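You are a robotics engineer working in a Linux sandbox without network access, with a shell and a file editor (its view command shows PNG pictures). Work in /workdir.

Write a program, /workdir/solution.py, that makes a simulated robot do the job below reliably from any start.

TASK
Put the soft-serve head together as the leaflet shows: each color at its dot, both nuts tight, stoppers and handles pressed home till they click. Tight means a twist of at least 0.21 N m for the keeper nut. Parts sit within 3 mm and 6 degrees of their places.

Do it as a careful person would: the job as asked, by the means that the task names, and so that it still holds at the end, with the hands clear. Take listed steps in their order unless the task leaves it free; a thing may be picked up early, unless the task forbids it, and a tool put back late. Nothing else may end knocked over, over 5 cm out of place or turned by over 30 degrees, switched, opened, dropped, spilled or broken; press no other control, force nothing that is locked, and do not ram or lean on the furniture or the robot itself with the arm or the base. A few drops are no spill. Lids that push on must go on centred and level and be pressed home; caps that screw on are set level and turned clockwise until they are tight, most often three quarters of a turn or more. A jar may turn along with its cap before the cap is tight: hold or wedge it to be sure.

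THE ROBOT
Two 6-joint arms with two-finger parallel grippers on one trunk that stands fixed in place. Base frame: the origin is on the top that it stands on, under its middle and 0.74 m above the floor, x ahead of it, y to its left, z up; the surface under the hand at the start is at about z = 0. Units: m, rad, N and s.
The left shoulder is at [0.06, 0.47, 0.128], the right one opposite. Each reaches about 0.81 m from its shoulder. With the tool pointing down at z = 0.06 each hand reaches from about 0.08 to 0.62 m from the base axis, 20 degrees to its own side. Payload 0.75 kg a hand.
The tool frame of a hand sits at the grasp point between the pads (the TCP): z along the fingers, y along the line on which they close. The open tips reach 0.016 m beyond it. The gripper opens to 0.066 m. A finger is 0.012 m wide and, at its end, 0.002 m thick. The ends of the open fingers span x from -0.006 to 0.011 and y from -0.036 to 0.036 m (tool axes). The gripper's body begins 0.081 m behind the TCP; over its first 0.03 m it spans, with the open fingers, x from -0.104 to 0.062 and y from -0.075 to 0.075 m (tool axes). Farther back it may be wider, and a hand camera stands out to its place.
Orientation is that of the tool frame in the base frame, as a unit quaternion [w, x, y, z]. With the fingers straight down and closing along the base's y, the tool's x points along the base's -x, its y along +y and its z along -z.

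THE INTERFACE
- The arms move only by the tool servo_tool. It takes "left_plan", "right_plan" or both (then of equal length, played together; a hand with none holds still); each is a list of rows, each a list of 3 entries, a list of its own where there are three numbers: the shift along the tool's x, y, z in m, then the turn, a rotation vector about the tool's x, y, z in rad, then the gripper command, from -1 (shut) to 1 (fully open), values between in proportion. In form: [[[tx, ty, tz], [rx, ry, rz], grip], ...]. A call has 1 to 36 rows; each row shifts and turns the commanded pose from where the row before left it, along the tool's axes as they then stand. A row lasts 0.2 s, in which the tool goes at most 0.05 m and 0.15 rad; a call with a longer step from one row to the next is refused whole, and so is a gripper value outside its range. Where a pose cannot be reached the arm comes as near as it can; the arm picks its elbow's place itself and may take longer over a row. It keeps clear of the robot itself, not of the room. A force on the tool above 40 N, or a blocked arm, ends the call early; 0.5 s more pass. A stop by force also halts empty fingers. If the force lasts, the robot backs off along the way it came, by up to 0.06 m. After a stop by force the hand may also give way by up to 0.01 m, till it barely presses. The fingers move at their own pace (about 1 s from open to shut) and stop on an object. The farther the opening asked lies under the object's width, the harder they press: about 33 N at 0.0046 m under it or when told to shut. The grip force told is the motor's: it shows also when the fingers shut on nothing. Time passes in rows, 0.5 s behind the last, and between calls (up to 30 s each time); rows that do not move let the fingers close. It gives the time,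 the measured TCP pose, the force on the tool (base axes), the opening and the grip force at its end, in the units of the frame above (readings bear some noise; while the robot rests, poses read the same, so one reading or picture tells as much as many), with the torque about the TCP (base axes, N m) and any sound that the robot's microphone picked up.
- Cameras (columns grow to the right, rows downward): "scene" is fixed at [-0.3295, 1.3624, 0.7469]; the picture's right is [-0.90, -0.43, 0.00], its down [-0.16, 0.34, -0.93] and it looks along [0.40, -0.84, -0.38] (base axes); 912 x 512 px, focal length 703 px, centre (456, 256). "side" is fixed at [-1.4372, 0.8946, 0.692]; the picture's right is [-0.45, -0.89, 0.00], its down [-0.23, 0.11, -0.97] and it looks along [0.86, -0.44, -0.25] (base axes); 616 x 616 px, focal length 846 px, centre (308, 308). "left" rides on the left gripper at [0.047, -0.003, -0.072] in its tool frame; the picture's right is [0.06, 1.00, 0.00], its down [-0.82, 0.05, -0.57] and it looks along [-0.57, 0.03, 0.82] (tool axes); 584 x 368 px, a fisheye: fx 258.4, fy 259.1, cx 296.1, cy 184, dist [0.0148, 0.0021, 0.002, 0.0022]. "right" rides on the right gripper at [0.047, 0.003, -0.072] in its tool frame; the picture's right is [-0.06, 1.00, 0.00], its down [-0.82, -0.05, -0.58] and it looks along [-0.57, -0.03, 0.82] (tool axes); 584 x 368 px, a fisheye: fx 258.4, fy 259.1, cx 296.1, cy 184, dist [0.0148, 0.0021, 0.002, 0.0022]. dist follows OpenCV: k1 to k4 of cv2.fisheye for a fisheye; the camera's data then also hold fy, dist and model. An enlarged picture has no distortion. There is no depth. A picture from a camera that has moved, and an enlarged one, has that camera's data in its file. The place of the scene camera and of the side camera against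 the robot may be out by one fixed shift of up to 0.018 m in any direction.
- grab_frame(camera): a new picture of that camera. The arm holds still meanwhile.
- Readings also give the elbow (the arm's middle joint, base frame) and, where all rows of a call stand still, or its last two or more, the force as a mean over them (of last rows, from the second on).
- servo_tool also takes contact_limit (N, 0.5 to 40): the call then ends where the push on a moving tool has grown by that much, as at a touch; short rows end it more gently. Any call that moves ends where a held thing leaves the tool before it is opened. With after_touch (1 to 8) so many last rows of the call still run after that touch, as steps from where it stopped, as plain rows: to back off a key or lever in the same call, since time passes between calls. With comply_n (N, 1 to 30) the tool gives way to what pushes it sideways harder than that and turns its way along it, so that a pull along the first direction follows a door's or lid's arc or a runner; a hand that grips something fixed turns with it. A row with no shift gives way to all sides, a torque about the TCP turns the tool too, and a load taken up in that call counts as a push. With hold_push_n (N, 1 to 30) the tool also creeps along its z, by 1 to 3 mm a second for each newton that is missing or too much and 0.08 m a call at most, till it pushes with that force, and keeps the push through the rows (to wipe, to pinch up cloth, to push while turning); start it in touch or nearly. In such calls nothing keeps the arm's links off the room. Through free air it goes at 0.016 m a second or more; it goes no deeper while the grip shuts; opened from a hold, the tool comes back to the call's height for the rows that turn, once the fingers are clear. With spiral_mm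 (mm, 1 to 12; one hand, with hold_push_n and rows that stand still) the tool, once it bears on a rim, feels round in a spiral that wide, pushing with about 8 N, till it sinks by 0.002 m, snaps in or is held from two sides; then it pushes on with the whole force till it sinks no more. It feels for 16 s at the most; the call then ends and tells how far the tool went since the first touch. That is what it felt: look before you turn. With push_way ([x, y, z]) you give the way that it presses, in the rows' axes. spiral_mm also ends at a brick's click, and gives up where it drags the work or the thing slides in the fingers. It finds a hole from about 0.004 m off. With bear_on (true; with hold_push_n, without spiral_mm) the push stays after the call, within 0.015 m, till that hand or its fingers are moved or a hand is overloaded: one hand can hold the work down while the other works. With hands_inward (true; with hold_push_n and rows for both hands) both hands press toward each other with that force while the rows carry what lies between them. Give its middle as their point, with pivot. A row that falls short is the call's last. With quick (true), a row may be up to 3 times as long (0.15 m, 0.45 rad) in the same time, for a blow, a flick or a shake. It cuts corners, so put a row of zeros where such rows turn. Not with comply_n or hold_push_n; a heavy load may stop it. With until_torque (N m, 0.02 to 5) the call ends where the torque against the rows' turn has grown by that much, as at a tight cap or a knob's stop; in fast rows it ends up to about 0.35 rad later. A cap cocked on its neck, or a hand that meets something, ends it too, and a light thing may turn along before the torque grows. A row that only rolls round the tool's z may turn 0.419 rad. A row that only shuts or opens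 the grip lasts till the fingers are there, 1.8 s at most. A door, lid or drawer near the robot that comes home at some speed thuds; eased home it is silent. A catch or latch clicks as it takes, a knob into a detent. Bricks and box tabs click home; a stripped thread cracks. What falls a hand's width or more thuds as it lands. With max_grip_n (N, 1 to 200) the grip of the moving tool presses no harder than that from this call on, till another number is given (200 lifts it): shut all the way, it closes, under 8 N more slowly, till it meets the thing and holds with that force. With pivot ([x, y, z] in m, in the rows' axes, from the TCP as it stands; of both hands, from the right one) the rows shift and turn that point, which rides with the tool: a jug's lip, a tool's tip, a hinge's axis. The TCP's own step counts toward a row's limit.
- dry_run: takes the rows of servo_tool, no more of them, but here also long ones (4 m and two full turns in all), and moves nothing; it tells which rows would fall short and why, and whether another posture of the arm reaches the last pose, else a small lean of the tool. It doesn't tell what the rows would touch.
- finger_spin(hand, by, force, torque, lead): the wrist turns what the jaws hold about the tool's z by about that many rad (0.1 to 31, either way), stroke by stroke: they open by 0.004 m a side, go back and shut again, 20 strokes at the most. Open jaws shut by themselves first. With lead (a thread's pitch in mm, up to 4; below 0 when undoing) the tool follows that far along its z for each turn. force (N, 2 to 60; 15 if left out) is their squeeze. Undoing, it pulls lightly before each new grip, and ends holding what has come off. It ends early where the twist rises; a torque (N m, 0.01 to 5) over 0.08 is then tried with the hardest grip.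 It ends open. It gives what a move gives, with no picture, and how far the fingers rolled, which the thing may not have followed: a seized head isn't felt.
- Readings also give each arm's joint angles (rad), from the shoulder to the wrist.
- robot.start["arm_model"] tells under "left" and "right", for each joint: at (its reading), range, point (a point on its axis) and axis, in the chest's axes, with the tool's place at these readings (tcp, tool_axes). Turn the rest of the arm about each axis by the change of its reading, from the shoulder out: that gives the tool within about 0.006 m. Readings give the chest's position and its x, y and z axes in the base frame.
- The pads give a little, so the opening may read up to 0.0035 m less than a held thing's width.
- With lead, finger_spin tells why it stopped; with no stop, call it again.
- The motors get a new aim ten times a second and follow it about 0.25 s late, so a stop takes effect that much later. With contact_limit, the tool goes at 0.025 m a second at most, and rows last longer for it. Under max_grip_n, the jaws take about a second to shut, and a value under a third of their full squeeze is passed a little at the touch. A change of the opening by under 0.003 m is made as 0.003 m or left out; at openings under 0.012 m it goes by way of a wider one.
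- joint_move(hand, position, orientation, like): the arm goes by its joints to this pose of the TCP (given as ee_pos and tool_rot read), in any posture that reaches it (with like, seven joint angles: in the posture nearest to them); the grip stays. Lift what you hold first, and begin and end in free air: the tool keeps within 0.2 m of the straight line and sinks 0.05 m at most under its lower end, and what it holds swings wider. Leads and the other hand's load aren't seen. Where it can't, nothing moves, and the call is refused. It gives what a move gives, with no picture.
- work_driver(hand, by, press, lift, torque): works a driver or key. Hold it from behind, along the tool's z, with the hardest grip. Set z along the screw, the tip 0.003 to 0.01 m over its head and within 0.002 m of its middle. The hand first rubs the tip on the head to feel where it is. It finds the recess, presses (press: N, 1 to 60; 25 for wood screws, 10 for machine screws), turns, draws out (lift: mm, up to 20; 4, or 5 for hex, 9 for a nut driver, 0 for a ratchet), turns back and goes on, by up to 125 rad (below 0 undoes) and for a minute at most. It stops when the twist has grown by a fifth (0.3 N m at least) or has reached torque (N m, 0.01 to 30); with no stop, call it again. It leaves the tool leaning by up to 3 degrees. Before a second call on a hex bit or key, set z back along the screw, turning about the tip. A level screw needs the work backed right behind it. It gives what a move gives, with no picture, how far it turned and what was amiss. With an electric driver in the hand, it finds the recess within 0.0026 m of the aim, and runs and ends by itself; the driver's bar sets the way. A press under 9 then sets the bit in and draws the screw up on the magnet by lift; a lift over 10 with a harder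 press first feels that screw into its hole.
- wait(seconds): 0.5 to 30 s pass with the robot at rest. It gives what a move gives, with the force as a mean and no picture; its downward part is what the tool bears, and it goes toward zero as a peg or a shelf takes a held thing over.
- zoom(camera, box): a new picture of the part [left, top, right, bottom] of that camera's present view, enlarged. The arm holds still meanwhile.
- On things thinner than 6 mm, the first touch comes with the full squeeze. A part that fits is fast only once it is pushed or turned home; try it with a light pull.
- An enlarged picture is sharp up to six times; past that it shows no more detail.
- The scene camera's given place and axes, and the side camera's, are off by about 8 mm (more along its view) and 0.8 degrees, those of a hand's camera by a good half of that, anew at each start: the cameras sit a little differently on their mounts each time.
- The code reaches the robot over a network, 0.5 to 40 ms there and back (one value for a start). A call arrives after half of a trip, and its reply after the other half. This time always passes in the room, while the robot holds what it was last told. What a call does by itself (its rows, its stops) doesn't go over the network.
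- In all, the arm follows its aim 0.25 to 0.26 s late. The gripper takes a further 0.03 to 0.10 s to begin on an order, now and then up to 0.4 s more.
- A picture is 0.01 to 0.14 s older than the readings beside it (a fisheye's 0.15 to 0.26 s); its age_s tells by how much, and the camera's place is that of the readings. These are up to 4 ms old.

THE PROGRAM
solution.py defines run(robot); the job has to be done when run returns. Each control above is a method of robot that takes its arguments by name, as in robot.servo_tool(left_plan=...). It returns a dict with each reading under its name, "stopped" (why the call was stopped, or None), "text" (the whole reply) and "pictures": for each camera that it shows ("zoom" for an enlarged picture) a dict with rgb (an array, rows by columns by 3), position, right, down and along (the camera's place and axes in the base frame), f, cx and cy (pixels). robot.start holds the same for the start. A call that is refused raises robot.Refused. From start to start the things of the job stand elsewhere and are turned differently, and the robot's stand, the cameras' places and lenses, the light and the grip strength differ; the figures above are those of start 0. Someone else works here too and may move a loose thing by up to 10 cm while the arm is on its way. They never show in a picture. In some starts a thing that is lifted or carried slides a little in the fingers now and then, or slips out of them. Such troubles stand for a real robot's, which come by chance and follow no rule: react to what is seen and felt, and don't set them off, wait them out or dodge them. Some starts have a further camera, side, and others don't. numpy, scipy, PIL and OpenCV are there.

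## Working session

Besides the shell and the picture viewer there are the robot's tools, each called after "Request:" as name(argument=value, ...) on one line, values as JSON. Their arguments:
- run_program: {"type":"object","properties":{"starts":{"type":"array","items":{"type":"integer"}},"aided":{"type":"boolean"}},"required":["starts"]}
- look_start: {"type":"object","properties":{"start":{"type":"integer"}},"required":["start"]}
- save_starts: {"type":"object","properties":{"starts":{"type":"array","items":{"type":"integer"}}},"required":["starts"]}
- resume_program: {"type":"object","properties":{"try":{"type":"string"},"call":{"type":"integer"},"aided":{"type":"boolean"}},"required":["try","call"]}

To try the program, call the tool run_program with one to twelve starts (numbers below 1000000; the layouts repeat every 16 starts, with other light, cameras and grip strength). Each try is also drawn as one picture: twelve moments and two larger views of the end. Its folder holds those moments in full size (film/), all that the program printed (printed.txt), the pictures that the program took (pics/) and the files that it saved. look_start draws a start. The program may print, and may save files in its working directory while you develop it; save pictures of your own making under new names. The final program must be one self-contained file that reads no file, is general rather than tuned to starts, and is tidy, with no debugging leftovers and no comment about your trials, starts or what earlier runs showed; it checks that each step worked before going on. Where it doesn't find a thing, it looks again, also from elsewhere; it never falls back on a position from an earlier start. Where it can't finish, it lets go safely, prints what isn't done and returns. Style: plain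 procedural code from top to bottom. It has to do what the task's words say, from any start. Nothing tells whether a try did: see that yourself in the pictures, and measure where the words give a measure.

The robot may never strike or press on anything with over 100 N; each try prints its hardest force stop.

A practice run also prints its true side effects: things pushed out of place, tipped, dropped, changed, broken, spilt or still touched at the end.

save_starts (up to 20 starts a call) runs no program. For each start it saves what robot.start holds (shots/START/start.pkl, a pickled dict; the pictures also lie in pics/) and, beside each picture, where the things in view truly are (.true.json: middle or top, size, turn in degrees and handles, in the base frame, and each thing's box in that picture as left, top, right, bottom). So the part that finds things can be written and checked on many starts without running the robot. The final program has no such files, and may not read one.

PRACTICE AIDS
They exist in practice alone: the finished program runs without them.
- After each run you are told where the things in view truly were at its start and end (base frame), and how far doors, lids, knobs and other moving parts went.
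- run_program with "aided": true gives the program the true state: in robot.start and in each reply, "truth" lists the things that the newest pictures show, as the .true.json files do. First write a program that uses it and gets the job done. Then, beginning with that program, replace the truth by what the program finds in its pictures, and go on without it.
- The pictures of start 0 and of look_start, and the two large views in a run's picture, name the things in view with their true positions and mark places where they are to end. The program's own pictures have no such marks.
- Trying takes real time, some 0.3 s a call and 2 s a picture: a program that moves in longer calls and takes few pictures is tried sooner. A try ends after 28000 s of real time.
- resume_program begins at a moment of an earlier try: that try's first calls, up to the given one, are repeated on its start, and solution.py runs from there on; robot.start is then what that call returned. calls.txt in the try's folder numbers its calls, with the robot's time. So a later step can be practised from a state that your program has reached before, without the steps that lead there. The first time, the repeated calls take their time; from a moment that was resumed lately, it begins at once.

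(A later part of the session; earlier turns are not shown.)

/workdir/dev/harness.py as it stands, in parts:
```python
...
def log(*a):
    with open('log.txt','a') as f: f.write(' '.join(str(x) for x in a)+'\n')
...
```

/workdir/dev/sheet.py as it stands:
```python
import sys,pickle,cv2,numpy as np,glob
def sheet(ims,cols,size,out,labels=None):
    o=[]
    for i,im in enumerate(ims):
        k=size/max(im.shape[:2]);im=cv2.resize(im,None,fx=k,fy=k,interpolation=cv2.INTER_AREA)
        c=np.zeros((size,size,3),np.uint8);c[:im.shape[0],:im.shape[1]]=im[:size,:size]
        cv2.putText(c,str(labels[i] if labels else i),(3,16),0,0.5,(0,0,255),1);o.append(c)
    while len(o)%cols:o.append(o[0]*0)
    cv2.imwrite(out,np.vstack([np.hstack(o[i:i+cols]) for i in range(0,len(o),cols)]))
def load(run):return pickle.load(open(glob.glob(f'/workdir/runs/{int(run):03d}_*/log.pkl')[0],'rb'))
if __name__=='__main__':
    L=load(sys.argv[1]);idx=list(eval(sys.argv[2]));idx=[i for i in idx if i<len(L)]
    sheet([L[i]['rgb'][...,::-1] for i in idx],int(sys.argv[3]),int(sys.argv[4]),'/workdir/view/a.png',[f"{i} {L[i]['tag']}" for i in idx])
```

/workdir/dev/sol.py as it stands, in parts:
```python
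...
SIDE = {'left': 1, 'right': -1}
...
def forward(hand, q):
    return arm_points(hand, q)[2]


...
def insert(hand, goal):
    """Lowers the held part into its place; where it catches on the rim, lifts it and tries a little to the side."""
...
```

```bash
cd /workdir && echo S1; sed -n 66,86p runs/021_start1/log.txt | cut -c1-200; echo S9; sed -n 59,80p runs/021_start9/log.txt | cut -c1-200; echo S8; sed -n 93,128p runs/021_start8/log.txt | cut -c1-150
```

```text
S1
   check 71 0.85 [-0.4  0.3 -0.2] [ 0.2 -1. ] T[ 2.9 -1.1 -0. ] tilt 0/0
-- checkpoint 2 after robot call 225
===== valve yellow left ang 15 lean 15 cost 0.1 pick 0.0 end 0.0 at [432. 326.  72.] rest None call 153 t=343 cpu=40 real=369
   last look 72 0.85 [-0.6 -0.2  0.1 -2.1 -3.2  0. ] T[ 3.4 -1.2  0.1] tilt 0/0
   lower 3 [ 0.5 -0.   0.1] [3. 1. 5.] [-0.3  0.1  0.7] 1.7
   grip 0.0105 0.012
   hold 73 0.39 foot [ 0.5 -0.3  0.3] axis [-0.3  0.5  0.1] 0.0105 T[-2.3  0.3 12.2] tilt 2/2
   carry 0.04 [-0.99  0.32  1.37 -0.01  1.2   0.11]
   hold 74 0.26 foot [-0.2  0.4 -0.6] axis [ 0.4 -0.3 -0.1] 0.0105 T[ 1.   4.  13.3] tilt 0/1
   lower 4 [ 0.4 -0.8 11.2] [-15.  -4.   5.] [-0.7 -0.7 23.4] 10.1
   sink 73.2/13.3 [ 0.4 -0.8 73.2]
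   blocked 75 T[ 1.1  4.2 13.1] tilt 1/1
   hold 76 0.40 foot [-0.9 -0.2 -0.1] axis [ 0.7  0.1 -0.2] 0.0105 T[ 1.   4.2 13.5] tilt 2/1
   lower 1 [ 1.6 -2.5 11.1] [-8. -6. -2.] [ 0.2 -1.  28.1] 17.2
   sink 73.1/10.9 [ 1.6 -2.5 73.1]
   blocked 77 T[ 1.1  3.1 13. ] tilt 1/2
   hold 78 0.44 foot [-0.7  0.3 -0. ] axis [ 0.5 -0.2 -0.1] 0.0105 T[ 1.2  3.  13.1] tilt 1/2
   lower 1 [ 0.3 -0.5 10.6] [-8.  2. -2.] [-1.3  0.3 26.4] 19.4
   sink 72.6/7.0 71.5/11.2 [ 2.2 -4.2 71.5]
   blocked 79 T[ 1.6  1.8 10.5] tilt 1/3
   hold 80 0.40 foot [ 0.1 -0.1  0.2] axis [-0.   0.2  0. ] 0.0105 T[ 1.3  2.8 11. ] tilt 1/2
S9
   last look 67 0.75 [ 0.6 -0.3  0.7 -1.   0.8  0. ] T[-4.1  1.7  0.7] tilt 0/0
   lower 4 [ 0.4 -0.8 -0.5] [-3. -3. -5.] [ 1.9 -0.4  1.8] 1.3
   grip 0.0105 0.012
   hold 68 0.69 foot [ 2.4  1.  -1.7] axis [-1.3 -0.6  0.9] 0.0105 T[-4.1  1.9  0.7] tilt 1/1
   carry 0.21 [-1.14  0.57  1.09 -0.04  0.81  0.14]
   hold 69 0.77 foot [ 0.3 -0.1 -0.2] axis [-0.2  0.   0.1] 0.0105 T[-1.3  2.3  0. ] tilt 2/1
   lower 5 [ 0.3 -0.3 -6.9] [-2. -2. -1.] [ 3.6 -6.6  1.5] -2.4
   sink 55.1/3.9 53.1/3.9 47.1/3.0 43.7/3.6 40.8/3.8 38.2/3.7 33.4/2.9 31.9/2.5 27.6/3.0 23.1/3.6 18.3/3.1 17.8/4.7 [ 0.6  0.7 17.8]
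   blocked 70 T[-0.6  2.8 -0.2] tilt 1/2
   hold 71 0.37 foot [ 0.8  0.7 -0.2] axis [-0.9 -0.5  0.7] 0.0105 T[-3.   8.   5.5] tilt 1/1
   lower 4 [ 0.2 -2.4  3.5] [-8.  2.  2.] [ 2.  -4.9  8.2] -2.5
   sink 65.5/10.7 [ 0.2 -2.4 65.5]
   blocked 72 T[-2.6  7.2  5.5] tilt 0/3
   hold 73 0.40 foot [0.1 0.2 0.2] axis [-0.3 -0.1  0.3] 0.0105 T[-2.7  6.9  6. ] tilt 1/2
   lower 3 [-0.5 -2.7  3.2] [-7.  1.  2.] [ 1.7 -3.7  7.8] -0.6
   sink 65.2/8.4 65.4/7.5 [-0.2 -4.1 65.4]
   blocked 74 T[-1.7  6.5  5.3] tilt 1/3
   hold 75 0.47 foot [-0.5 -0.2  1.1] axis [ 0.4  0.1 -0.3] 0.0105 T[-2.   6.3  4.9] tilt 0/2
   lower 3 [ 2.2 -0.9  2.5] [-1. -5.  2.] [ 3.2 -6.5  4.5] -2.1
   sink 64.5/6.6 64.5/10.8 [ 2.4 -1.  64.5]
   blocked 76 T[-2.5  5.8  4.5] tilt 1/2
   hold 77 0.46 foot [ 1.7  0.1 -0.1] axis [-1.6  0.   1.3] 0.0105 T[-1.2  4.9  3.8] tilt 3/1
S8
   last look 84 0.82 [ 0.7 -0.1 -1.   4.   1.4 -0. ] T[-2.2  2.4 -1. ] tilt 0/0
   lower 4 [0.1 0.2 0. ] [-0. -2.  2.] [ 0.  -0.9  1.9] 1.3
   grip 0.0105 0.012
   hold 85 0.61 foot [ 0.7 -0.5  0.9] axis [-0.5  0.2  0.1] 0.0105 T[-2.7  4.  -2. ] tilt 2/1
   carry 0.04 [-1.14  0.38  1.28 -0.    1.2  -0.09]
   hold 86 0.45 foot [ 0.9 -0.1 -0.3] axis [-0.4  0.1  0.1] 0.0105 T[-0.8  4.5 -1.1] tilt 1/2
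   lower 1 [-0.5 -0.2 -2.8] [13.  8.  1.] [ 1.5 -4.   1.2] 0.1
   sink 59.2/1.1 58.3/5.0 [-0.6 -0.7 58.3]
   blocked 87 T[-0.8  4.1 -1.7] tilt 0/3
   hold 88 0.45 foot [-0.2 -0.1 -0.1] axis [ 0.2  0.  -0.1] 0.0105 T[-0.5  4.7 -0.8] tilt 0/3
   lower 5 [ 0.3 -0.1 -3.6] [ 5. -0.  1.] [ 1.2 -4.2  3.3] -2.1
   sink 58.4/5.4 58.4/9.3 [ 0.5 -0.4 58.4]
   blocked 89 T[-1.3  3.8 -1.6] tilt 0/3
   hold 90 0.46 foot [-0.3  0.  -0.1] axis [ 0.2 -0.  -0.1] 0.0105 T[-0.9  4.1 -1.9] tilt 1/3
   lower 2 [ 0.  -0.1 -0.3] [5. 3. 1.] [ 1.1 -3.6  0.4] -3.1
   sink 61.7/3.5 58.6/10.4 [ 0.3 -0.3 58.6]
   blocked 91 T[-1.5  4.2 -1.4] tilt 0/3
   hold 92 0.46 foot [-0.   0.   0.1] axis [-0.1 -0.   0. ] 0.0105 T[-1.1  4.5 -0.7] tilt 0/2
   lower 3 [-0.1 -0.  -4.2] [-4.  2. -2.] [ 2.5 -6.3  1.2] -2.0
   sink 57.8/3.2 57.3/6.5 [-0.1  0.3 57.3]
   blocked 93 T[-0.7  4.3 -1.7] tilt 1/3
   hold 94 0.44 foot [ 0.5  0.1 -0.1] axis [-0.3 -0.1  0.1] 0.0105 T[-1.1  4.4 -1.5] tilt 0/3
   lower 4 [ 0.   0.4 -2.1] [ 5.  2. -1.] [ 0.2 -1.9  1.3] -2.9
   sink 59.9/4.2 58.3/12.1 [ 0.4 -1.2 58.3]
   blocked 95 T[-0.9  3.9 -1.7] tilt 0/2
   hold 96 0.49 foot [-0.2  0.1 -0. ] axis [ 0.  -0.1 -0. ] 0.0105 T[-0.9  3.3 -1.3] tilt 0/2
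   lower 2 [-2.1 -0.3 -3.3] [11.  6. -1.] [ 1.9 -5.5  4.4] -2.7
   sink 58.7/7.1 58.8/8.6 [-1.8 -1.2 58.8]
   blocked 97 T[-0.5  4.  -1.3] tilt 0/2
   hold 98 0.56 foot [-1.5 -0.1 -0.1] axis [ 1.   0.1 -0.3] 0.0105 T[-0.2  3.8 -0.6] tilt 1/2
   lower 5 [ 2.3  0.  -3. ] [ 1. -4.  1.] [ 2.2 -2.5  7.2] -2.8
   sink 59.0/10.0 [ 2.3  0.  59. ]
   blocked 99 T[-0.9  3.2 -1. ] tilt 0/1
   hold 100 0.73 foot [-2.   0.2  0.4] axis [ 1.  -0.1 -0.3] 0.0105 T[ 0.5  3.1 -0.8] tilt 1/1
   lower 9 [-0.7 -0.7  1.1] [1. 3. 3.] [-1.   1.4  0.3] -1.8
   sink 63.1/2.1 58.2/3.9 54.1/3.4 48.7/4.0 43.6/2.9 37.1/3.5 33.8/2.4 28.6/3.2 25.2/2.6 19.5/3.3 17.9/6.0 14.1/6.7 12.3/7.8 9.0/7.8 5.5/7.7 4.8/8.1 [
```

```bash
cd /workdir && cat > dev/dd.py <<'E'
"""dd.py COLS SIZE RUN:START:n,n,... ..."""
import sys,glob,cv2
from sheet import sheet
fs=[];names=[]
for a in sys.argv[3:]:
    r,s,ns=a.split(':'); d=f'/workdir/runs/{int(r):03d}_start{s}'
    for n in eval('['+ns+']') if 'range' not in ns else eval(ns):
        f=glob.glob(f'{d}/d/{n:04d}_*.jpg')
        if f: fs.append(cv2.imread(f[0]))
        else:
            import pickle; fs.append(cv2.imdecode(pickle.load(open(f'{d}/v/{n:04d}.pkl','rb'))['png'],1))
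        names.append(f'{s}:{n}')
sheet(fs,int(sys.argv[1]),int(sys.argv[2]),'/workdir/view/a.png',names)
E
python3 dev/dd.py 3 500 21:1:73,74 21:9:71 21:8:85,86,100
```

```text
(no output)
```

View /workdir/view/a.png

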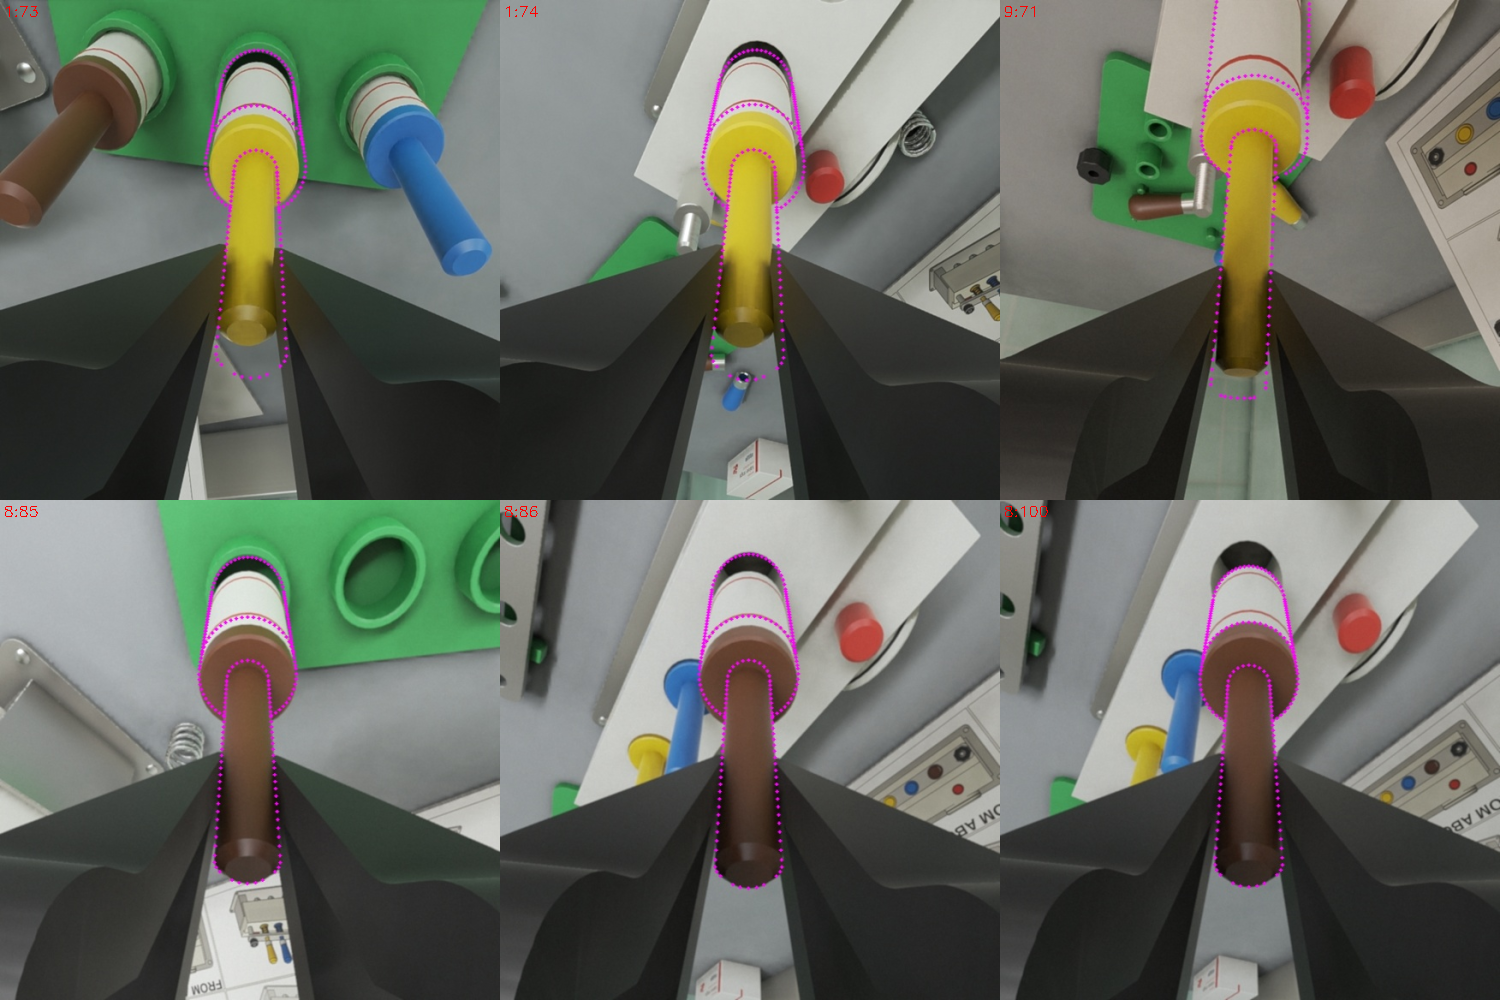

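```bash
cd /workdir && python3 - <<'E'
import glob,re
for kind in ('valve','bar','nut'):
  for d in sorted(glob.glob('runs/021_*')):
    k=None
    for l in open(d+'/log.txt'):
        if l.startswith('====='): k=l.split()[1]; ang=l.split()[5]
        if l.startswith('   sink') and k==kind and l.count('/')>(5 if kind!='nut' else 2) :
            t=[x for x in l.split() if '/' in x]
            if float(t[0].split('/')[0])>9: print(kind,d[-2:],ang,' '.join(t[-8:]),l[l.index('['):].strip())
E
grep -h "press" runs/021_*/log.txt | awk '{print $(NF-2),$(NF-1),$NF}' | tr '\n' ';'; echo; grep -h "tight\|creep" runs/021_*/log.txt | sed 's/np.float64//g' | cut -c1-170
```

```text
valve t0 25 23.1/3.3 16.3/2.8 13.7/3.3 8.3/1.7 6.3/2.1 0.5/3.4 0.7/3.0 0.0/5.3 [0.3 0.5 0. ]
valve t0 15 24.0/-0.8 17.7/-2.4 13.8/-1.3 7.5/-1.2 5.5/-1.6 2.4/-0.7 0.7/-1.4 -0.1/1.1 [ 0.1 -0.5 -0.1]
valve t0 15 22.6/-1.0 17.0/-0.5 13.7/-0.7 8.5/-0.5 4.8/0.1 2.7/-0.8 1.0/0.2 -0.1/1.8 [ 0.3  0.  -0.1]
valve 10 35 14.8/5.3 12.4/6.3 10.5/6.1 8.6/5.5 6.1/8.1 3.6/8.1 1.2/7.4 0.3/6.2 [ 2.5 -4.9  0.3]
valve 10 25 41.1/3.2 37.8/3.7 34.9/3.0 31.2/2.3 27.5/2.4 23.2/1.9 20.2/3.1 20.2/5.3 [ 0.3 -0.3 20.2]
valve 10 25 22.3/3.4 16.7/3.2 14.6/3.9 10.4/4.2 7.4/4.1 4.6/3.5 2.1/4.6 0.7/9.3 [ 0.2 -0.   0.7]
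valve 10 15 25.6/4.6 22.1/4.6 17.7/3.8 14.0/4.0 9.6/4.3 7.7/5.3 5.2/6.4 4.5/5.8 [-0.6 -0.6  4.5]
valve 12 45 21.2/3.5 16.0/2.4 11.9/2.7 8.4/3.1 7.4/2.7 4.5/3.5 0.9/4.8 -0.3/4.6 [ 0.4 -0.3 -0.3]
valve 12 35 19.6/5.2 15.8/5.0 11.9/4.7 9.0/5.3 5.6/5.7 3.3/5.2 0.7/5.1 0.2/7.1 [ 0.4 -0.2  0.2]
valve 12 25 24.7/3.9 19.8/4.3 15.6/4.3 12.4/4.8 9.1/4.2 4.9/3.8 2.1/4.9 -0.2/5.5 [ 0.   2.  -0.2]
valve t3 25 24.4/4.3 21.6/3.9 18.0/2.9 13.2/4.4 8.9/4.2 5.0/3.0 1.1/4.4 -0.1/4.5 [-0.7  1.1 -0.1]
valve t3 15 24.2/5.4 19.7/5.8 15.7/5.9 12.6/4.6 10.3/4.5 5.6/5.5 1.3/5.0 0.0/4.3 [-0.   0.8  0. ]
valve t3 0 34.8/5.7 32.0/5.2 27.3/4.7 23.6/4.7 20.8/4.7 16.6/4.4 14.8/6.3 14.6/6.0 [ 1.   1.  14.6]
valve t3 0 25.2/-0.7 20.3/-0.7 15.8/-0.8 12.4/-0.3 8.4/-0.6 5.0/0.1 1.7/-1.0 -0.1/0.5 [-0.2  0.4 -0.1]
valve t4 25 22.5/4.4 19.0/4.1 15.1/4.5 10.1/3.8 8.2/4.4 3.2/3.6 0.5/2.9 0.0/5.1 [-0.8  3.1  0. ]
valve t4 15 21.3/3.3 17.9/2.5 15.5/3.4 11.0/3.6 6.7/3.5 4.3/3.4 0.6/3.2 -0.1/4.9 [ 0.2 -0.3 -0.1]
valve t4 15 23.2/3.5 18.6/2.8 16.4/3.0 13.0/3.4 10.0/3.2 5.9/3.4 2.9/2.8 -0.3/5.8 [ 0.6 -0.4 -0.3]
valve t5 15 20.9/3.0 17.3/2.5 14.0/3.1 9.7/2.9 7.9/2.9 5.0/4.2 0.9/3.6 -0.0/11.3 [ 1.  -0.9 -0. ]
valve t5 0 26.0/-0.4 22.4/-0.2 17.8/-0.4 12.8/-1.1 10.0/-2.4 6.5/-0.1 2.8/-0.9 2.7/5.2 [ 0.5 -1.1  2.7]
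valve t5 0 23.5/0.5 19.6/0.3 16.6/0.3 13.9/0.7 10.0/0.7 6.2/0.4 3.0/0.3 -0.5/7.1 [ 0.2 -2.5 -0.5]
valve t7 25 26.5/4.1 22.9/4.1 19.7/3.4 15.5/3.9 11.4/3.5 6.7/3.6 3.2/3.7 0.2/5.1 [0.1 1.6 0.2]
valve t7 15 25.7/5.6 21.8/6.3 18.1/5.5 15.9/4.6 9.9/5.2 5.7/3.7 2.2/4.5 -0.6/6.7 [-0.6  1.  -0.6]
valve t7 15 26.5/4.2 22.2/4.5 18.5/3.6 15.0/4.1 11.8/4.9 8.1/4.0 4.3/3.7 0.1/4.6 [-0.1  0.6  0.1]
valve t8 35 16.3/2.7 14.3/2.7 10.7/3.4 8.5/4.1 5.6/4.2 3.1/4.3 0.9/4.7 0.4/6.7 [ 1.2 -1.3  0.4]
valve t8 25 17.7/2.6 14.8/4.3 12.2/3.7 9.2/3.5 5.6/4.8 2.2/3.4 0.3/3.9 -0.2/5.8 [ 1.4 -2.5 -0.2]
valve t8 15 25.2/2.6 19.5/3.3 17.9/6.0 14.1/6.7 12.3/7.8 9.0/7.8 5.5/7.7 4.8/8.1 [ 2.3 -2.9  4.8]
valve t9 35 40.8/3.8 38.2/3.7 33.4/2.9 31.9/2.5 27.6/3.0 23.1/3.6 18.3/3.1 17.8/4.7 [ 0.6  0.7 17.8]
valve t9 35 46.2/4.4 40.1/4.4 34.4/3.8 32.5/8.9 30.8/7.4 27.6/7.1 26.1/8.9 23.9/9.8 [-0.4  1.2 23.9]
valve t9 35 50.0/0.5 45.4/0.1 43.1/0.3 36.7/0.2 31.8/1.9 31.7/3.9 30.5/5.7 30.3/7.2 [ 1.5 -3.  30.3]
bar 10 0 27.1/-0.1 22.3/0.2 17.9/0.6 12.2/-0.1 9.4/-0.3 6.3/-0.5 1.8/-1.2 -0.2/3.2 [ 0.1  0.2 -0.2]
bar t3 10 36.5/2.2 27.4/2.5 21.2/2.6 17.0/2.7 12.6/2.9 8.3/3.4 3.3/3.2 -0.6/3.9 [ 0.6  0.6 -0.6]
bar t4 10 27.0/3.1 22.5/4.1 18.6/3.4 14.4/2.7 11.2/3.2 7.1/2.0 2.2/2.7 -0.0/2.9 [ 0.4 -0.7 -0. ]
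bar t5 0 22.8/-0.5 18.9/0.4 16.0/0.5 13.1/0.8 9.7/0.9 6.0/0.5 1.7/1.3 0.2/2.5 [-0.1  0.8  0.2]
bar t7 10 24.5/3.6 21.4/4.2 16.7/4.0 13.2/3.9 9.0/4.0 5.0/2.4 2.1/3.2 -0.5/2.0 [-0.2  0.7 -0.5]
bar t8 0 40.0/-1.9 39.0/0.6 34.1/0.5 31.9/1.6 28.0/0.2 24.6/0.9 21.8/8.9 21.7/11.6 [ 1.2  2.5 21.7]
bar t8 0 19.5/3.0 15.4/3.0 12.7/3.2 8.5/3.2 5.8/3.2 3.1/2.9 0.7/4.6 0.2/8.5 [ 0.3 -1.2  0.2]
nut 10 0 16.6/2.7 12.0/2.2 6.1/2.9 5.0/11.4 [1.  0.4 5. ]
nut 10 0 16.3/2.7 12.7/1.4 11.1/3.9 10.6/6.5 [-0.1 -0.5 10.6]
nut 10 0 15.0/2.6 11.4/4.7 10.5/11.2 [-0.6 -0.3 10.5]
nut t4 0 13.9/2.9 11.0/5.1 6.3/5.1 5.0/9.5 [ 0.8 -1.2  5. ]
nut t4 0 13.3/3.4 10.2/3.0 5.6/1.1 5.5/7.3 [0.5 0.4 5.5]
nut t5 0 16.3/1.2 11.7/0.0 10.4/5.7 6.6/0.5 5.3/10.5 [0.5 1.4 5.3]
nut t7 0 13.5/4.2 9.8/3.3 5.8/3.9 5.8/11.5 [-0.2 -1.   5.8]
nut t8 60 25.0/0.6 24.8/1.2 24.2/0.1 24.1/0.9 24.1/2.0 23.8/2.4 23.5/2.3 23.0/3.1 [ 32.9 -81.   23. ]
0.6/0.8/22,3 1.2/0.6/24,2 True;0.4/0.1/28,10 1.5/0.4/28,10 True;0.4/0.1/31,18 1.3/0.5/32,16 True;0.3/0.3/12,5 0.5/0.2/12,6 True;0.5/0.6/30,9 1.2/0.4/31,8 True;0.4/0.3/22,7 1.2/0.4/23,10 True;1.1/0.3/22,4 1.7/0.1/25,3 True;0.3/0.5/13,1 1.2/0.2/13,3 True;0.2/0.5/11,3 1.5/0.2/16,2 True;0.3/0.2/11,1 1.2/0.4/15,2 True;0.7/0.5/28,15 1.4/0.1/28,13 True;0.2/0.5/19,4 1.0/0.6/21,3 True;0.1/0.7/17,14 1.2/0.4/17,14 True;0.5/0.4/15,7 1.7/0.5/16,4 True;0.9/0.8/20,0 1.8/0.7/21,2 True;0.8/0.7/26,2 1.6/1.2/29,1 True;1.0/0.7/18,2 1.6/0.9/18,2 True;0.0/0.5/15,4 1.0/0.5/17,2 True;0.2/0.2/10,3 1.4/0.5/12,4 True;0.8/1.5/14,2 1.5/0.8/15,2 True;0.2/0.1/8,2 1.2/0.4/10,1 True;0.9/0.6/14,1 1.6/0.7/14,0 True;0.7/0.6/12,0 1.3/0.2/12,2 True;0.7/0.3/17,1 1.7/0.8/19,1 True;-0.1/0.3/14,8 0.8/0.3/18,8 True;0.4/0.2/25,8 1.2/0.1/29,10 True;0.4/0.4/25,14 1.2/0.3/27,9 True;0.3/0.1/16,6 1.1/0.3/16,5 True;
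   tight 38.0 [0, 0, (0.12), (0.23), (0.31), (0.37), (0.42), (0.41), (0.49), (0.47)] 0.083
   tight 43.5 [0, 0, (0.15), (0.19), (0.24), (0.23), (0.24), (0.27), (0.31), (0.33), (0.38), (0.4), (0.41), (0.47), (0.56)] 0.083
   tight 38.1 [0, 0, (0.13), (0.25), (0.31), (0.33), (0.42), (0.5), (0.5)] 0.086
   tight 38.3 [0, 0, (0.14), (0.2), (0.2), (0.28), (0.31), (0.38), (0.42), (0.43), (0.46)] 0.08
   tight 38.3 [0, 0, (0.13), (0.22), (0.09), (0.17), (0.26), (0.25), (0.31), (0.29), (0.33), (0.37), (0.45), (0.41), (0.51), (0.52)] 0.091
   creep [0, 0, (0.18), (0.23), (0.29), (0.31), (0.29), (0.27)]
   tight 38.6 [0, 0, (0.02), (0.37), (0.39), (0.41), (0.47), (0.47)] 0.096
   creep [0, 0, (0.11), (0.24), (0.23), (0.11), (0.21), (0.23)]
   tight 38.5 [0, 0, (0.11), (0.4), (0.37), (0.38), (0.43), (0.37), (0.34), (0.29), (0.24), (0.2), (0.16), (0.22), (0.25), (0.38), (0.47), (0.47)] 0.088
```

```bash
cd /workdir && cat > dev/stiff.py <<'E'
import sys,glob; sys.path.insert(0,'/workdir/dev')
from sol import *
def jac(hand,q):
    here, moved = forward(hand, q), forward(hand, q + 1e-5 * np.eye(6))
    spin = Rotation.from_matrix(moved[:, :3, :3] @ here[:3, :3].T).as_rotvec()
    return np.hstack([moved[:, :3, 3] - here[:3, 3], spin]).T / 1e-5
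for d in sorted(glob.glob('runs/021_*')):
  R=pickle.load(open(d+'/rec.pkl','rb'))
  for hand in SIDE:
    r=[x for x in R if x[0]==hand and not x[6]]
    if len(r)<100: continue
    lag=np.array([x[1]-x[2] for x in r]); tau=np.array([-jac(hand,x[2]).T@np.r_[x[3],x[4]] for x in r])
    out=[]
    for j in range(6):
        A=np.c_[lag[:,j],np.ones(len(r))]; c=np.linalg.lstsq(A,tau[:,j],rcond=None)[0]; out.append(f'{c[0]:6.1f} {c[1]:5.2f} ({np.std(A@c-tau[:,j]):.2f})')
    print(d[-2:],hand[0],len(r),' | '.join(out))
    fr=np.array([x[1]-x[2] for x in r if x[5] in('move_freely','lower_onto')]); 
    if d.endswith('4'): print('      free lag pct5/95 mrad',(np.percentile(fr,5,axis=0)*1000).round(),(np.percentile(fr,95,axis=0)*1000).round())
E
python3 dev/stiff.py
```

```text
t0 l 248   -4.5  0.00 (0.26) |   -5.0 -0.06 (0.59) |   41.9  0.45 (0.90) |    2.8 -0.01 (0.11) |  -24.0  0.36 (0.74) |    0.1 -0.00 (0.03)
t0 r 150   20.8  0.02 (0.36) |  213.5  2.10 (2.06) |  119.6  1.27 (1.42) |   68.5 -0.26 (0.34) |   72.2 -0.01 (0.66) |    5.2  0.01 (0.04)
t1 l 165   13.6  0.06 (0.25) |  201.7  2.29 (2.74) |   82.4  1.97 (2.27) |   54.9  0.12 (0.29) |   52.1 -0.39 (1.14) |    7.0  0.01 (0.04)
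10 l 290    8.1 -0.01 (0.25) |   10.5  0.44 (0.89) |   55.2  1.24 (1.00) |    1.0  0.02 (0.10) |   -9.1  0.46 (0.71) |    1.1 -0.00 (0.02)
10 r 418   30.1  0.15 (0.30) |  130.4  1.39 (1.97) |   69.4  0.67 (1.16) |   60.6 -0.18 (0.32) |   26.9 -0.03 (0.73) |    3.6  0.01 (0.05)
12 l 198   -7.0  0.04 (0.32) |    0.7  0.11 (0.73) |   56.7  0.64 (0.90) |   -2.8 -0.01 (0.13) |  -44.2  0.23 (0.82) |    0.3  0.00 (0.02)
12 r 200    8.4  0.02 (0.26) |   33.6  0.82 (1.03) |   46.4  0.13 (0.79) |   24.5 -0.05 (0.32) |   -2.0  0.02 (0.55) |    2.2 -0.01 (0.03)
t3 l 462    3.7  0.03 (0.21) |    3.3  0.25 (0.88) |   27.1  0.75 (1.08) |    2.8  0.02 (0.09) |  -16.0  0.25 (0.77) |    0.3 -0.00 (0.02)
t3 r 302   11.4 -0.02 (0.29) |  139.0  1.09 (2.33) |   55.2  0.86 (1.30) |   35.2  0.07 (0.36) |    0.4 -0.08 (0.67) |    3.0 -0.02 (0.04)
t4 l 318    9.9 -0.01 (0.34) |   24.1  0.63 (1.36) |   38.5  1.23 (1.17) |   60.2  0.03 (0.26) |    1.4  0.45 (0.86) |    1.6 -0.00 (0.02)
      free lag pct5/95 mrad [ -6. -37. -41.  -6.  -8.  -6.] [ 7.  6.  8.  6. 12. 10.]
t4 r 361   27.5  0.01 (0.38) |  121.6  1.90 (1.90) |   54.2  0.86 (1.26) |   58.1 -0.02 (0.40) |   14.2  0.02 (0.57) |    2.5  0.00 (0.04)
      free lag pct5/95 mrad [ -6. -28. -24. -10. -10.  -9.] [ 6.  6.  5.  8.  8. 11.]
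t5 l 316   -0.7  0.00 (0.20) |    9.7  0.29 (0.66) |   24.7  0.06 (0.76) |    2.0  0.00 (0.10) |  -13.0  0.04 (0.51) |   -0.1  0.00 (0.02)
t5 r 394    8.0  0.11 (0.28) |   65.4  1.29 (1.41) |   68.4  0.68 (0.83) |   22.3 -0.13 (0.24) |   -3.5  0.01 (0.42) |    0.2  0.00 (0.03)
t7 l 276    6.8 -0.02 (0.23) |   -7.1 -0.00 (0.58) |   28.5  1.20 (1.04) |    7.4 -0.01 (0.10) |    1.1  0.53 (0.82) |    0.7  0.00 (0.02)
t7 r 345    6.3 -0.01 (0.34) |  110.2  2.16 (1.49) |   80.9  1.24 (1.22) |   28.1  0.00 (0.34) |    7.8  0.11 (0.46) |    0.9 -0.00 (0.04)
t8 l 217    7.8 -0.01 (0.27) |   -1.1  0.27 (0.99) |   72.6  1.07 (1.05) |    3.1  0.01 (0.10) |  -27.2  0.38 (0.75) |    0.2  0.00 (0.02)
t8 r 247    8.3  0.04 (0.34) |   61.6  1.44 (1.54) |   46.6  0.44 (0.73) |   40.8 -0.17 (0.32) |   28.5 -0.00 (0.74) |    2.6 -0.01 (0.04)
t9 l 153   -4.1  0.04 (0.27) |    6.5  0.32 (1.84) |   48.7  0.82 (1.65) |    1.5  0.02 (0.09) |   12.8  0.19 (1.02) |    1.1 -0.00 (0.02)
t9 r 101   -0.3  0.09 (0.37) |  164.0  3.32 (2.48) |   77.3  0.31 (1.11) |   61.2 -0.29 (0.41) |   56.7 -0.02 (0.89) |    6.0 -0.00 (0.06)
```

```bash
cd /workdir && cat > dev/stiff.py <<'E'
import sys,glob; sys.path.insert(0,'/workdir/dev')
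from sol import *
def jac(hand,q):
    here, moved = forward(hand, q), forward(hand, q + 1e-5 * np.eye(6))
    spin = Rotation.from_matrix(moved[:, :3, :3] @ here[:3, :3].T).as_rotvec()
    return np.hstack([moved[:, :3, 3] - here[:3, 3], spin]).T / 1e-5
DL=[];DT=[];S=[]
for d in sorted(glob.glob('runs/021_*')):
  R=pickle.load(open(d+'/rec.pkl','rb')); i=0
  while i<len(R):
    if R[i][5]=='press_home':
        j=i
        while R[j+1][5]=='press_home': j+=1
        a,b=R[i-2],R[j]; i=j
        tau=lambda x:-jac(x[0],x[2]).T@np.r_[x[3],x[4]]
        DL.append((b[1]-b[2])-(a[1]-a[2])); DT.append(tau(b)-tau(a)); S.append(d[-2:])
        if len(S)<12: print(d[-2:],(DL[-1]*1000).round(),DT[-1].round(2),(DT[-1]/DL[-1]).round(),(b[3]-a[3]).round(),(b[4]-a[4]).round(1))
    i+=1
DL=np.array(DL);DT=np.array(DT); K=(DL*DT).sum(0)/(DL*DL).sum(0); print(K,(DT-K*DL).std(0),DT.std(0))
E
python3 dev/stiff.py
```

```text
t0 [ -4.  43.  18. -39.  11.   8.] [-0.96 11.99  8.38 -2.67  1.27  0.08] [268. 280. 454.  68. 118.  11.] [ 1.  4. 20.] [ 0.2 -0.1 -0. ]
t0 [ 11.  31.   7. -44. -31.   3.] [ 1.19 10.76  3.89 -2.81 -3.06 -0.07] [108. 342. 557.  63.  99. -22.] [-3. -8. 22.] [-0.   0.1  0.1]
t1 [ -9.  41.   1.  31. -30.  14.] [-0.61 10.49  2.6   2.28 -4.66  0.11] [  68.  254. 4001.   74.  157.    8.] [-7.  9. 26.] [ 0.1  0.2 -0.1]
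t1 [  6.  20.  -9. -27.  -3.  -8.] [-0.46  4.34  0.96 -0.74 -1.74 -0.14] [ -78.  213. -106.   28.  515.   18.] [-5. -6.  8.] [-0.2  0.1  0. ]
10 [ 15.  37.  21. -58. -23.  -8.] [ 1.59 13.8   5.88 -3.71 -2.68 -0.13] [105. 372. 286.  64. 115.  16.] [-1. -8. 27.] [0.  0.3 0. ]
10 [ 11.  20.   3. -35. -23. -20.] [ 0.84  7.98  1.82 -1.64 -3.51 -0.14] [ 75. 394. 626.  47. 153.   7.] [-4. -9. 20.] [-0.1  0.1 -0.1]
10 [  8.  51.  13. -48.   2.   5.] [-0.28 10.77  5.43 -3.66 -1.01  0.14] [ -33.  209.  424.   77. -620.   27.] [-2. -2. 21.] [0.2 0.  0. ]
10 [-5. 21. 10.  4. 12. -5.] [-0.57  3.51  2.59 -0.31  0.9  -0.02] [116. 166. 269. -88.  77.   4.] [-2. -1.  6.] [ 0.5 -0.2 -0. ]
12 [  6.   7.  10. -25. -15. -22.] [ 0.24  5.64  2.05 -1.47 -1.52 -0.25] [ 37. 788. 198.  60. 103.  11.] [-2. -4. 12.] [-0.2  0.2  0.1]
12 [  5.  15.   1. -22. -11. -13.] [-0.06  5.08  2.11 -1.46 -1.46 -0.18] [ -12.  334. 1615.   67.  133.   13.] [-1. -1. 12.] [-0.3  0.   0.1]
t3 [  7.  50.  14. -42.  -7.   2.] [ 0.72 15.68  6.99 -2.09 -0.88 -0.12] [106. 312. 482.  50. 133. -60.] [ -6. -13.  26.] [0.1 0.3 0.1]
[ 53.3155 270.1028 302.2918  61.0763 115.9857  10.0278] [0.5667 2.1844 1.7389 0.4245 0.7002 0.0724] [0.655  3.3576 1.9444 2.0558 1.5416 0.1311]
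```

```bash
cd /workdir && echo S0; sed -n '55,66p;141,148p' runs/021_start0/log.txt | cut -c1-170; echo S10; sed -n '32,41p;169,176p;258,268p' runs/021_start10/log.txt | cut -c1-170; echo S12; sed -n '115,122p' runs/021_start12/log.txt | cut -c1-170; echo S4;  sed -n '199,208p' runs/021_start4/log.txt | cut -c1-170
```

```text
S0
===== stopper red right ang 52 lean 38 cost 2.1 pick 1.3 end 0.9 at [ 276. -224.   17.] rest None call 127 t=307 cpu=40 real=334
   last look 68 0.96 [-0.2  0.6  0.2 -0.4 11.3  5.1] T[ 4.5 -1.  -0.1] tilt 90/90
   lower 2 [1.4 2.7 7.2] [  7.  -1. -14.] [ 2.3  3.2 11.3] 2.0
   grip 0.0275 0.018
!! stopper red the part was not gripped call 131
candidates stopper [0.8, 0.0, 0.0, 0.0, 0.0, 0.0]
examine stopper red 0.81 [ 0.2585 -0.2127  0.017   0.421   1.5341 -0.421 ] False
===== stopper red right ang -60 lean 30 cost 3.0 pick 1.1 end 2.0 at [ 276. -223.   17.] rest None call 138 t=334 cpu=43 real=360
   last look 74 0.67 [-0.9  0.3 -0.5  2.6 12.2  2.7] T[ 3.7 -0.6 -0.6] tilt 91/90
   lower 4 [ 0.5 -0.3 -0.5] [-1. -0. -4.] [-2.3 -2.3  3. ] 1.7
   grip 0.0163 0.018
   hold 75 0.45 foot [ 0.1  0.1 -0.1] axis [-0.3 -0.2 -0.5] 0.0163 T[ 3.9 -0.2 -0.4] tilt 91/90
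===== bar metal right ang 20 lean 20 cost 0.3 pick 0.2 end 0.1 at [234.   8.  18.] rest None call 389 t=678 cpu=53 real=716
   last look 102 0.84 [  1.   -1.6  -0.8 -13.5  19.9   0.1] T[ 4.7 -1.3 -0.8] tilt 1/0
   lower 4 [ 0.1 -0.5  0.3] [ 1.  4. -1.] [0.4 0.2 0.5] 1.2
   grip 0.0292 0.03
   hold 103 0.73 foot [-0.2  0.  -0.2] axis [-0.1  1.1  0. ] 0.0292 T[ 3.6 -2.3 -0.6] tilt 2/2
   carry 0.15 [ 0.96  0.48  1.17  0.23  1.26 -0.68]
!! bar metal no free way for the arm call 398
Traceback (most recent call last):
S10
===== stopper red right ang 60 lean 30 cost 2.2 pick 1.2 end 1.0 at [ 162. -287.    9.] rest None call 67 t=216 cpu=35 real=242
   last look 59 0.95 [ 0.2 -0.3 -0.3  2.5 -1.5 -2.7] T[-4.5 -0.2 -0.2] tilt 90/90
   lower 2 [-0.3  1.7  4.8] [ -2.   9. -23.] [ 0.   0.4 20.3] 2.1
   grip 0.0276 0.018
!! stopper red the part was not gripped call 72
candidates stopper [0.86, 0.0, 0.0, 0.0, 0.0, 0.0]
examine stopper red 0.91 [ 0.1429 -0.283   0.0092  0.1643  1.5653 -0.1679] False
===== stopper red right ang 90 lean 0 cost 3.0 pick 0.6 end inf at [ 162. -287.    9.] rest [ 0.36 -0.5   0.01] call 79 t=243 cpu=38 real=271
   last look 65 0.90 [-0.  -0.1 -0.1  1.4 -3.1 -1.9] T[-4.5 -0.3 -0.1] tilt 90/90
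   lower 3 [0.5 0.6 0.5] [-3.  2. -1.] [0.  0.5 1.4] 1.6
-- checkpoint 9 after robot call 562
===== nut black right ang 0 lean 2 cost 0.8 pick 0.2 end inf at [ 262. -372.   18.] rest [0.14 0.06 0.  ] call 447 t=769 cpu=61 real=863
   last look 115 -0.01 [ -3.5   3.1   0.2  -5.5   9.4 529.7] T[14.4 22.5  0.6] tilt 2/0
!! nut black the part is no longer where it was call 448
candidates nut [0.34, 0.23, 0.16, 0.14, 0.11, 0.09]
examine nut black 0.91 [ 0.2395 -0.3919  0.0077 -0.001  -0.052  -1.4685] False
===== nut black right ang 15 lean 12 cost 0.8 pick 0.3 end inf at [ 239. -392.   18.] rest [0.14 0.06 0.  ] call 455 t=790 cpu=66 real=890
   last look 121 0.67 [-0.3 -0.3  0.  17.9  8.  -1.9] T[-5.3 -1.   0.5] tilt 2/0
   lower 3 [ 0.  -0.4  1. ] [ 0. -3. -1.] [0.1 0.5 1. ] 1.9
   grip 0.0241 0.026
   hold 145 0.92 foot [ 0.1  1.1 -0.3] axis [-0.2 -1.3  0.6] 0.0241 T[-4.6 -1.   0.6] tilt 102/102
   carry 0.08 [1.38 0.58 1.47 0.   1.45 0.12]
   hold 146 0.80 foot [0.1 0.  0. ] axis [-0.2 -0.1  0.5] 0.0241 T[-5.  -0.2 -0.7] tilt 88/87
   lower 5 [-0.1 -0.6  1.2] [-6.  2. -1.] [-0.1 -1.7 13. ] 0.6
   sink 7.2/12.4 [-0.1 -0.6  7.2]
examine handle yellow 0.05 [ 0.1199 -0.0811 -0.0013  0.0058 -0.0114 -0.    ] False
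candidates handle [0.38, 0.23, 0.03, 0.0, 0.0, 0.0]
examine handle yellow 0.95 [ 0.2278 -0.0448  0.01    1.1553  1.195  -1.2987] False
!! handle yellow no grasp can be found call 735
S12
-- checkpoint 6 after robot call 375
===== spring coil right ang 15 lean 15 cost 0.2 pick 0.2 end 0.1 at [239. 113.  15.] rest None call 285 t=552 cpu=45 real=568
   last look 90 0.01 [  -1.8   10.1    2.4   53.2 -150.4  343.8] T[59.1 36.   1.8] tilt 9/0
!! spring coil the part is no longer where it was call 286
candidates spring [0.37, 0.04, 0.04, 0.03, 0.03, 0.02]
examine spring coil 0.32 [ 0.1734  0.0869  0.0004 -0.0206  0.0076 -0.5656] False
===== spring coil right ang 15 lean 14 cost 0.2 pick 0.2 end 0.1 at [174.  87.  15.] rest None call 294 t=580 cpu=48 real=592
   last look 96 0.33 [  -0.3   -0.3   -4.9  -29.3  -11.  -243.3] T[-2.7  1.2 -5.2] tilt 3/0
S4
   [call 681 t=1083.9] stopped in row 29 (right hand): the torque grew by the amount asked; the commanded pose is now the measured one
   tight 38.3 [0, 0, np.float64(0.14), np.float64(0.2), np.float64(0.2), np.float64(0.28), np.float64(0.31), np.float64(0.38), np.float64(0.42), np.float64(0.43), np.floa
   check 116 0.90 [ 0.5  0.  -0.9] [-0.2 -0.4] T[ 1.4 -0.9 -0. ] tilt 0/0
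-- checkpoint 11 after robot call 694
===== handle brown right ang 110 lean 23 cost 10.0 pick 0.6 end inf at [ 469. -124.   12.] rest [0.09 0.11 0.01] call 577 t=1098 cpu=61 real=1314
!! handle brown no free way for the arm call 578
===== handle brown right ang -90 lean 12 cost 10.1 pick 0.8 end inf at [ 469. -124.   12.] rest [0.15 0.09 0.01] call 580 t=1104 cpu=63 real=1319
   last look 117 0.88 [  0.1  -0.1  -1.2  23.2 -10.3  13.7] T[ 1.2 -0.5 -1.9] tilt 88/87
   lower 4 [-0.3 -0.8 -1.7] [-4.  7. -2.] [-1.6 -2.4  3.3] 0.5
   grip 0.0244 0.026
```

```bash
cd /workdir && echo S3; grep -n "nut" runs/021_start3/log.txt | cut -c1-150 | head -70; sed -n '223,233p' runs/021_start3/log.txt | cut -c1-150
```

```text
S3
20:candidates nut [0.44, 0.26, 0.24, 0.23, 0.17, 0.14]
21:examine nut black 1.12 [ 0.2529 -0.3009 -0.0003  0.0051  0.0015  1.9196] False
22:candidates nut [0.26, 0.24, 0.23, 0.17, 0.14, 0.13]
23:examine nut black 0.96 [ 0.1225 -0.2119 -0.0004 -0.0032  0.0125 -0.1697] False
169:===== nut black right ang 0 lean 1 cost 0.8 pick 0.2 end inf at [ 123. -212.   10.] rest [ 0.16 -0.02  0.  ] call 439 t=732 cpu=55 real=831
178:examine nut black 0.25 [ 0.1351 -0.0194  0.022  -0.1967  0.7393 -0.059 ] False
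179:candidates nut [0.49, 0.11, 0.11, 0.05, 0.04, 0.04]
180:examine nut black 0.43 [ 0.1097 -0.0238 -0.0011 -0.0275 -0.0302  0.0448] False
181:examine nut black 0.14 [ 0.4492 -0.0976  0.0063  0.      0.      0.    ] False
182:examine nut black 0.13 [ 0.4555 -0.0937  0.0096  0.      0.      0.    ] False
183:examine nut black 0.27 [ 0.045  -0.0264  0.0142  0.4865  0.6366 -1.4994] False
184:examine nut black 0.03 [ 0.3161 -0.4808  0.003   0.      0.      0.    ] False
185:examine nut black 0.21 [ 0.4387 -0.1227  0.0196  0.9937 -0.344  -2.1884] False
186:candidates nut [0.45, 0.23, 0.21, 0.2, 0.19, 0.18]
187:examine nut black 0.45 [ 0.3955  0.3434  0.0192  0.4136  0.4751 -1.2287] False
188:examine nut black 0.42 [ 0.3977  0.2251  0.0106  0.4934 -0.1158 -2.7486] False
189:examine nut black 0.43 [ 0.3914  0.2953  0.0078  0.4621  0.4387 -0.9477] False
190:examine nut black 0.28 [ 0.1291 -0.5475  0.0115 -0.5164  0.2647  2.0408] False
191:examine nut black 0.39 [ 0.3458 -0.2666  0.0116 -0.2476  0.4081  2.2044] False
192:!! nut black the part cannot be found call 495
193:candidates nut [0.32, 0.1, 0.04, 0.02, 0.02, 0.01]
194:examine nut black 0.53 [ 0.1181 -0.0171  0.0091  1.6024  0.5105 -2.0209] False
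195:examine nut black 0.25 [ 0.0512 -0.0398  0.0088 -0.0152 -0.0252  0.203 ] False
196:examine nut black 0.38 [ 0.4054 -0.4253  0.0069 -0.2304  0.9346  1.5773] False
197:candidates nut [0.53, 0.26, 0.26, 0.23, 0.23, 0.22]
198:examine nut black 0.43 [ 0.3453 -0.2667  0.0115 -0.1374  0.4403  2.0928] False
199:examine nut black 0.49 [ 0.3969  0.3366  0.0116 -0.1405  0.1353  1.8818] False
200:examine nut black 0.38 [ 0.1346 -0.5571  0.0153 -1.132   0.2999  1.8927] False
201:examine nut black 0.56 [ 0.3831  0.2322  0.0055  0.2262  0.38   -0.1769] False
202:examine nut black 0.53 [ 0.3891  0.2809  0.0099 -0.086   0.3187 -0.0412] False
203:!! nut black the part cannot be found call 535
204:candidates nut [0.39, 0.37, 0.26, 0.24, 0.1, 0.09]
205:examine nut black 0.70 [ 0.1071 -0.0157  0.0076  0.7339  1.1317 -1.0952] False
206:===== nut black right ang 52 lean 21 cost 2.0 pick 0.5 end inf at [110. -25.  11.] rest [ 0.16 -0.02  0.  ] call 543 t=1042 cpu=98 real=1194
208:!! nut black the part is no longer where it was call 544
209:candidates nut [0.31, 0.17, 0.14, 0.1, 0.09, 0.09]
210:examine nut black 0.55 [ 0.3823  0.2311  0.006   0.1963  0.3947 -0.0854] False
211:examine nut black 0.58 [ 0.1127 -0.0227 -0.002   0.1208 -0.2023  0.0528] False
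212:===== nut black left ang 0 lean 13 cost 1.1 pick 1.1 end 0.0 at [111. -24.   8.] rest None call 555 t=1085 cpu=103 real=1239
214:!! nut black the part is no longer where it was call 557
215:candidates nut [0.34, 0.34, 0.32, 0.25, 0.16, 0.11]
216:examine nut black 0.54 [ 0.3869  0.2331  0.0059  0.241   0.2502 -0.4321] False
217:examine nut black 0.57 [ 0.1187 -0.0174  0.0087  1.5943  0.3561 -1.8506] False
218:===== nut black right ang -90 lean 13 cost 9.6 pick 0.3 end inf at [111. -23.  11.] rest [ 0.09 -0.2   0.01] call 569 t=1134 cpu=109 real=1290
222:!! nut black the part was not gripped call 577
223:candidates nut [0.33, 0.23, 0.08, 0.07, 0.06, 0.04]
224:examine nut black 0.59 [ 0.1161 -0.0148  0.0033  0.0879  0.5661  0.2568] False
225:===== nut black left ang 0 lean 33 cost 0.5 pick 0.5 end 0.0 at [122. -15.  14.] rest None call 584 t=1164 cpu=113 real=1322
263:!! nut black the part does not go in call 641
268:examine nut black 0.95 [ 0.4521  0.4957  0.0155 -0.4706  1.5595  0.7644] False
269:===== nut black left ang 90 lean 0 cost 9.5 pick 0.2 end inf at [459. 503.  14.] rest [0.45 0.5  0.01] call 654 t=1272 cpu=118 real=1477
278:examine nut black 0.66 [0.4507 0.5003 0.0139 0.2368 1.5625 0.2013] False
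279:===== nut black left ang 90 lean 0 cost 9.5 pick 0.2 end inf at [461. 500.  14.] rest [0.45 0.5  0.01] call 678 t=1311 cpu=123 real=1526
288:examine nut black 0.64 [ 0.4732  0.4981  0.0126 -2.0183 -0.2135  2.1796] False
289:===== nut black left ang 60 lean 28 cost 3.0 pick 1.2 end inf at [463. 498.  14.] rest [0.2  0.18 0.  ] call 701 t=1348 cpu=128 real=1571
295:!! nut black the part cannot be put there as it is held call 708
300:examine nut black 0.74 [ 0.1597  0.0678  0.0123 -1.3872  1.1649  1.5426] False
301:===== nut black left ang -90 lean 0 cost 9.5 pick 0.2 end inf at [157.  77.  14.] rest [0.45 0.49 0.01] call 724 t=1395 cpu=133 real=1625
310:examine nut black 0.97 [ 0.4525  0.4939  0.0139 -0.3935  1.5402  0.6038] False
311:===== nut black left ang -90 lean 1 cost 9.5 pick 0.2 end inf at [461. 500.  14.] rest [0.45 0.49 0.01] call 746 t=1433 cpu=137 real=1657
320:examine nut black 0.95 [ 0.4531  0.4936  0.0138 -0.3933  1.5473  0.5974] False
321:END ['handle', 'handle', 'handle', 'nut', 'nut'] t=1470 cpu=139 real=1688
candidates nut [0.33, 0.23, 0.08, 0.07, 0.06, 0.04]
examine nut black 0.59 [ 0.1161 -0.0148  0.0033  0.0879  0.5661  0.2568] False
===== nut black left ang 0 lean 33 cost 0.5 pick 0.5 end 0.0 at [122. -15.  14.] rest None call 584 t=1164 cpu=113 real=1322
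   last look 216 0.58 [  2.4   4.   -0.2  62.8   2.9 259.3] T[-6.   5.3 -0.7] tilt 33/90
   lower 6 [-0.3  0.3 -3.2] [-2. -1. -3.] [-0.9  3.2  0.5] 1.1
   grip 0.0281 0.028
   hold 217 0.52 foot [-0.1 -0.1 -0.1] axis [ 0.2 -0.1  0. ] 0.0281 T[-7.1  3.9  0.1] tilt 34/88
   carry 0.11 [-0.96  0.35  1.29  0.    1.49  0.51]
   hold 218 0.49 foot [0.2 0.2 0. ] axis [-0.6 -1.5  0. ] 0.0281 T[-9.2  3.1  0.9] tilt 2/110
   lower 2 [ 0.3 -1.4  3.9] [-7. -2.  2.] [ 2.8 -3.4  6.2] -1.9
   sink 19.9/8.1 19.5/13.6 [ 0.1 -1.5 19.5]
```

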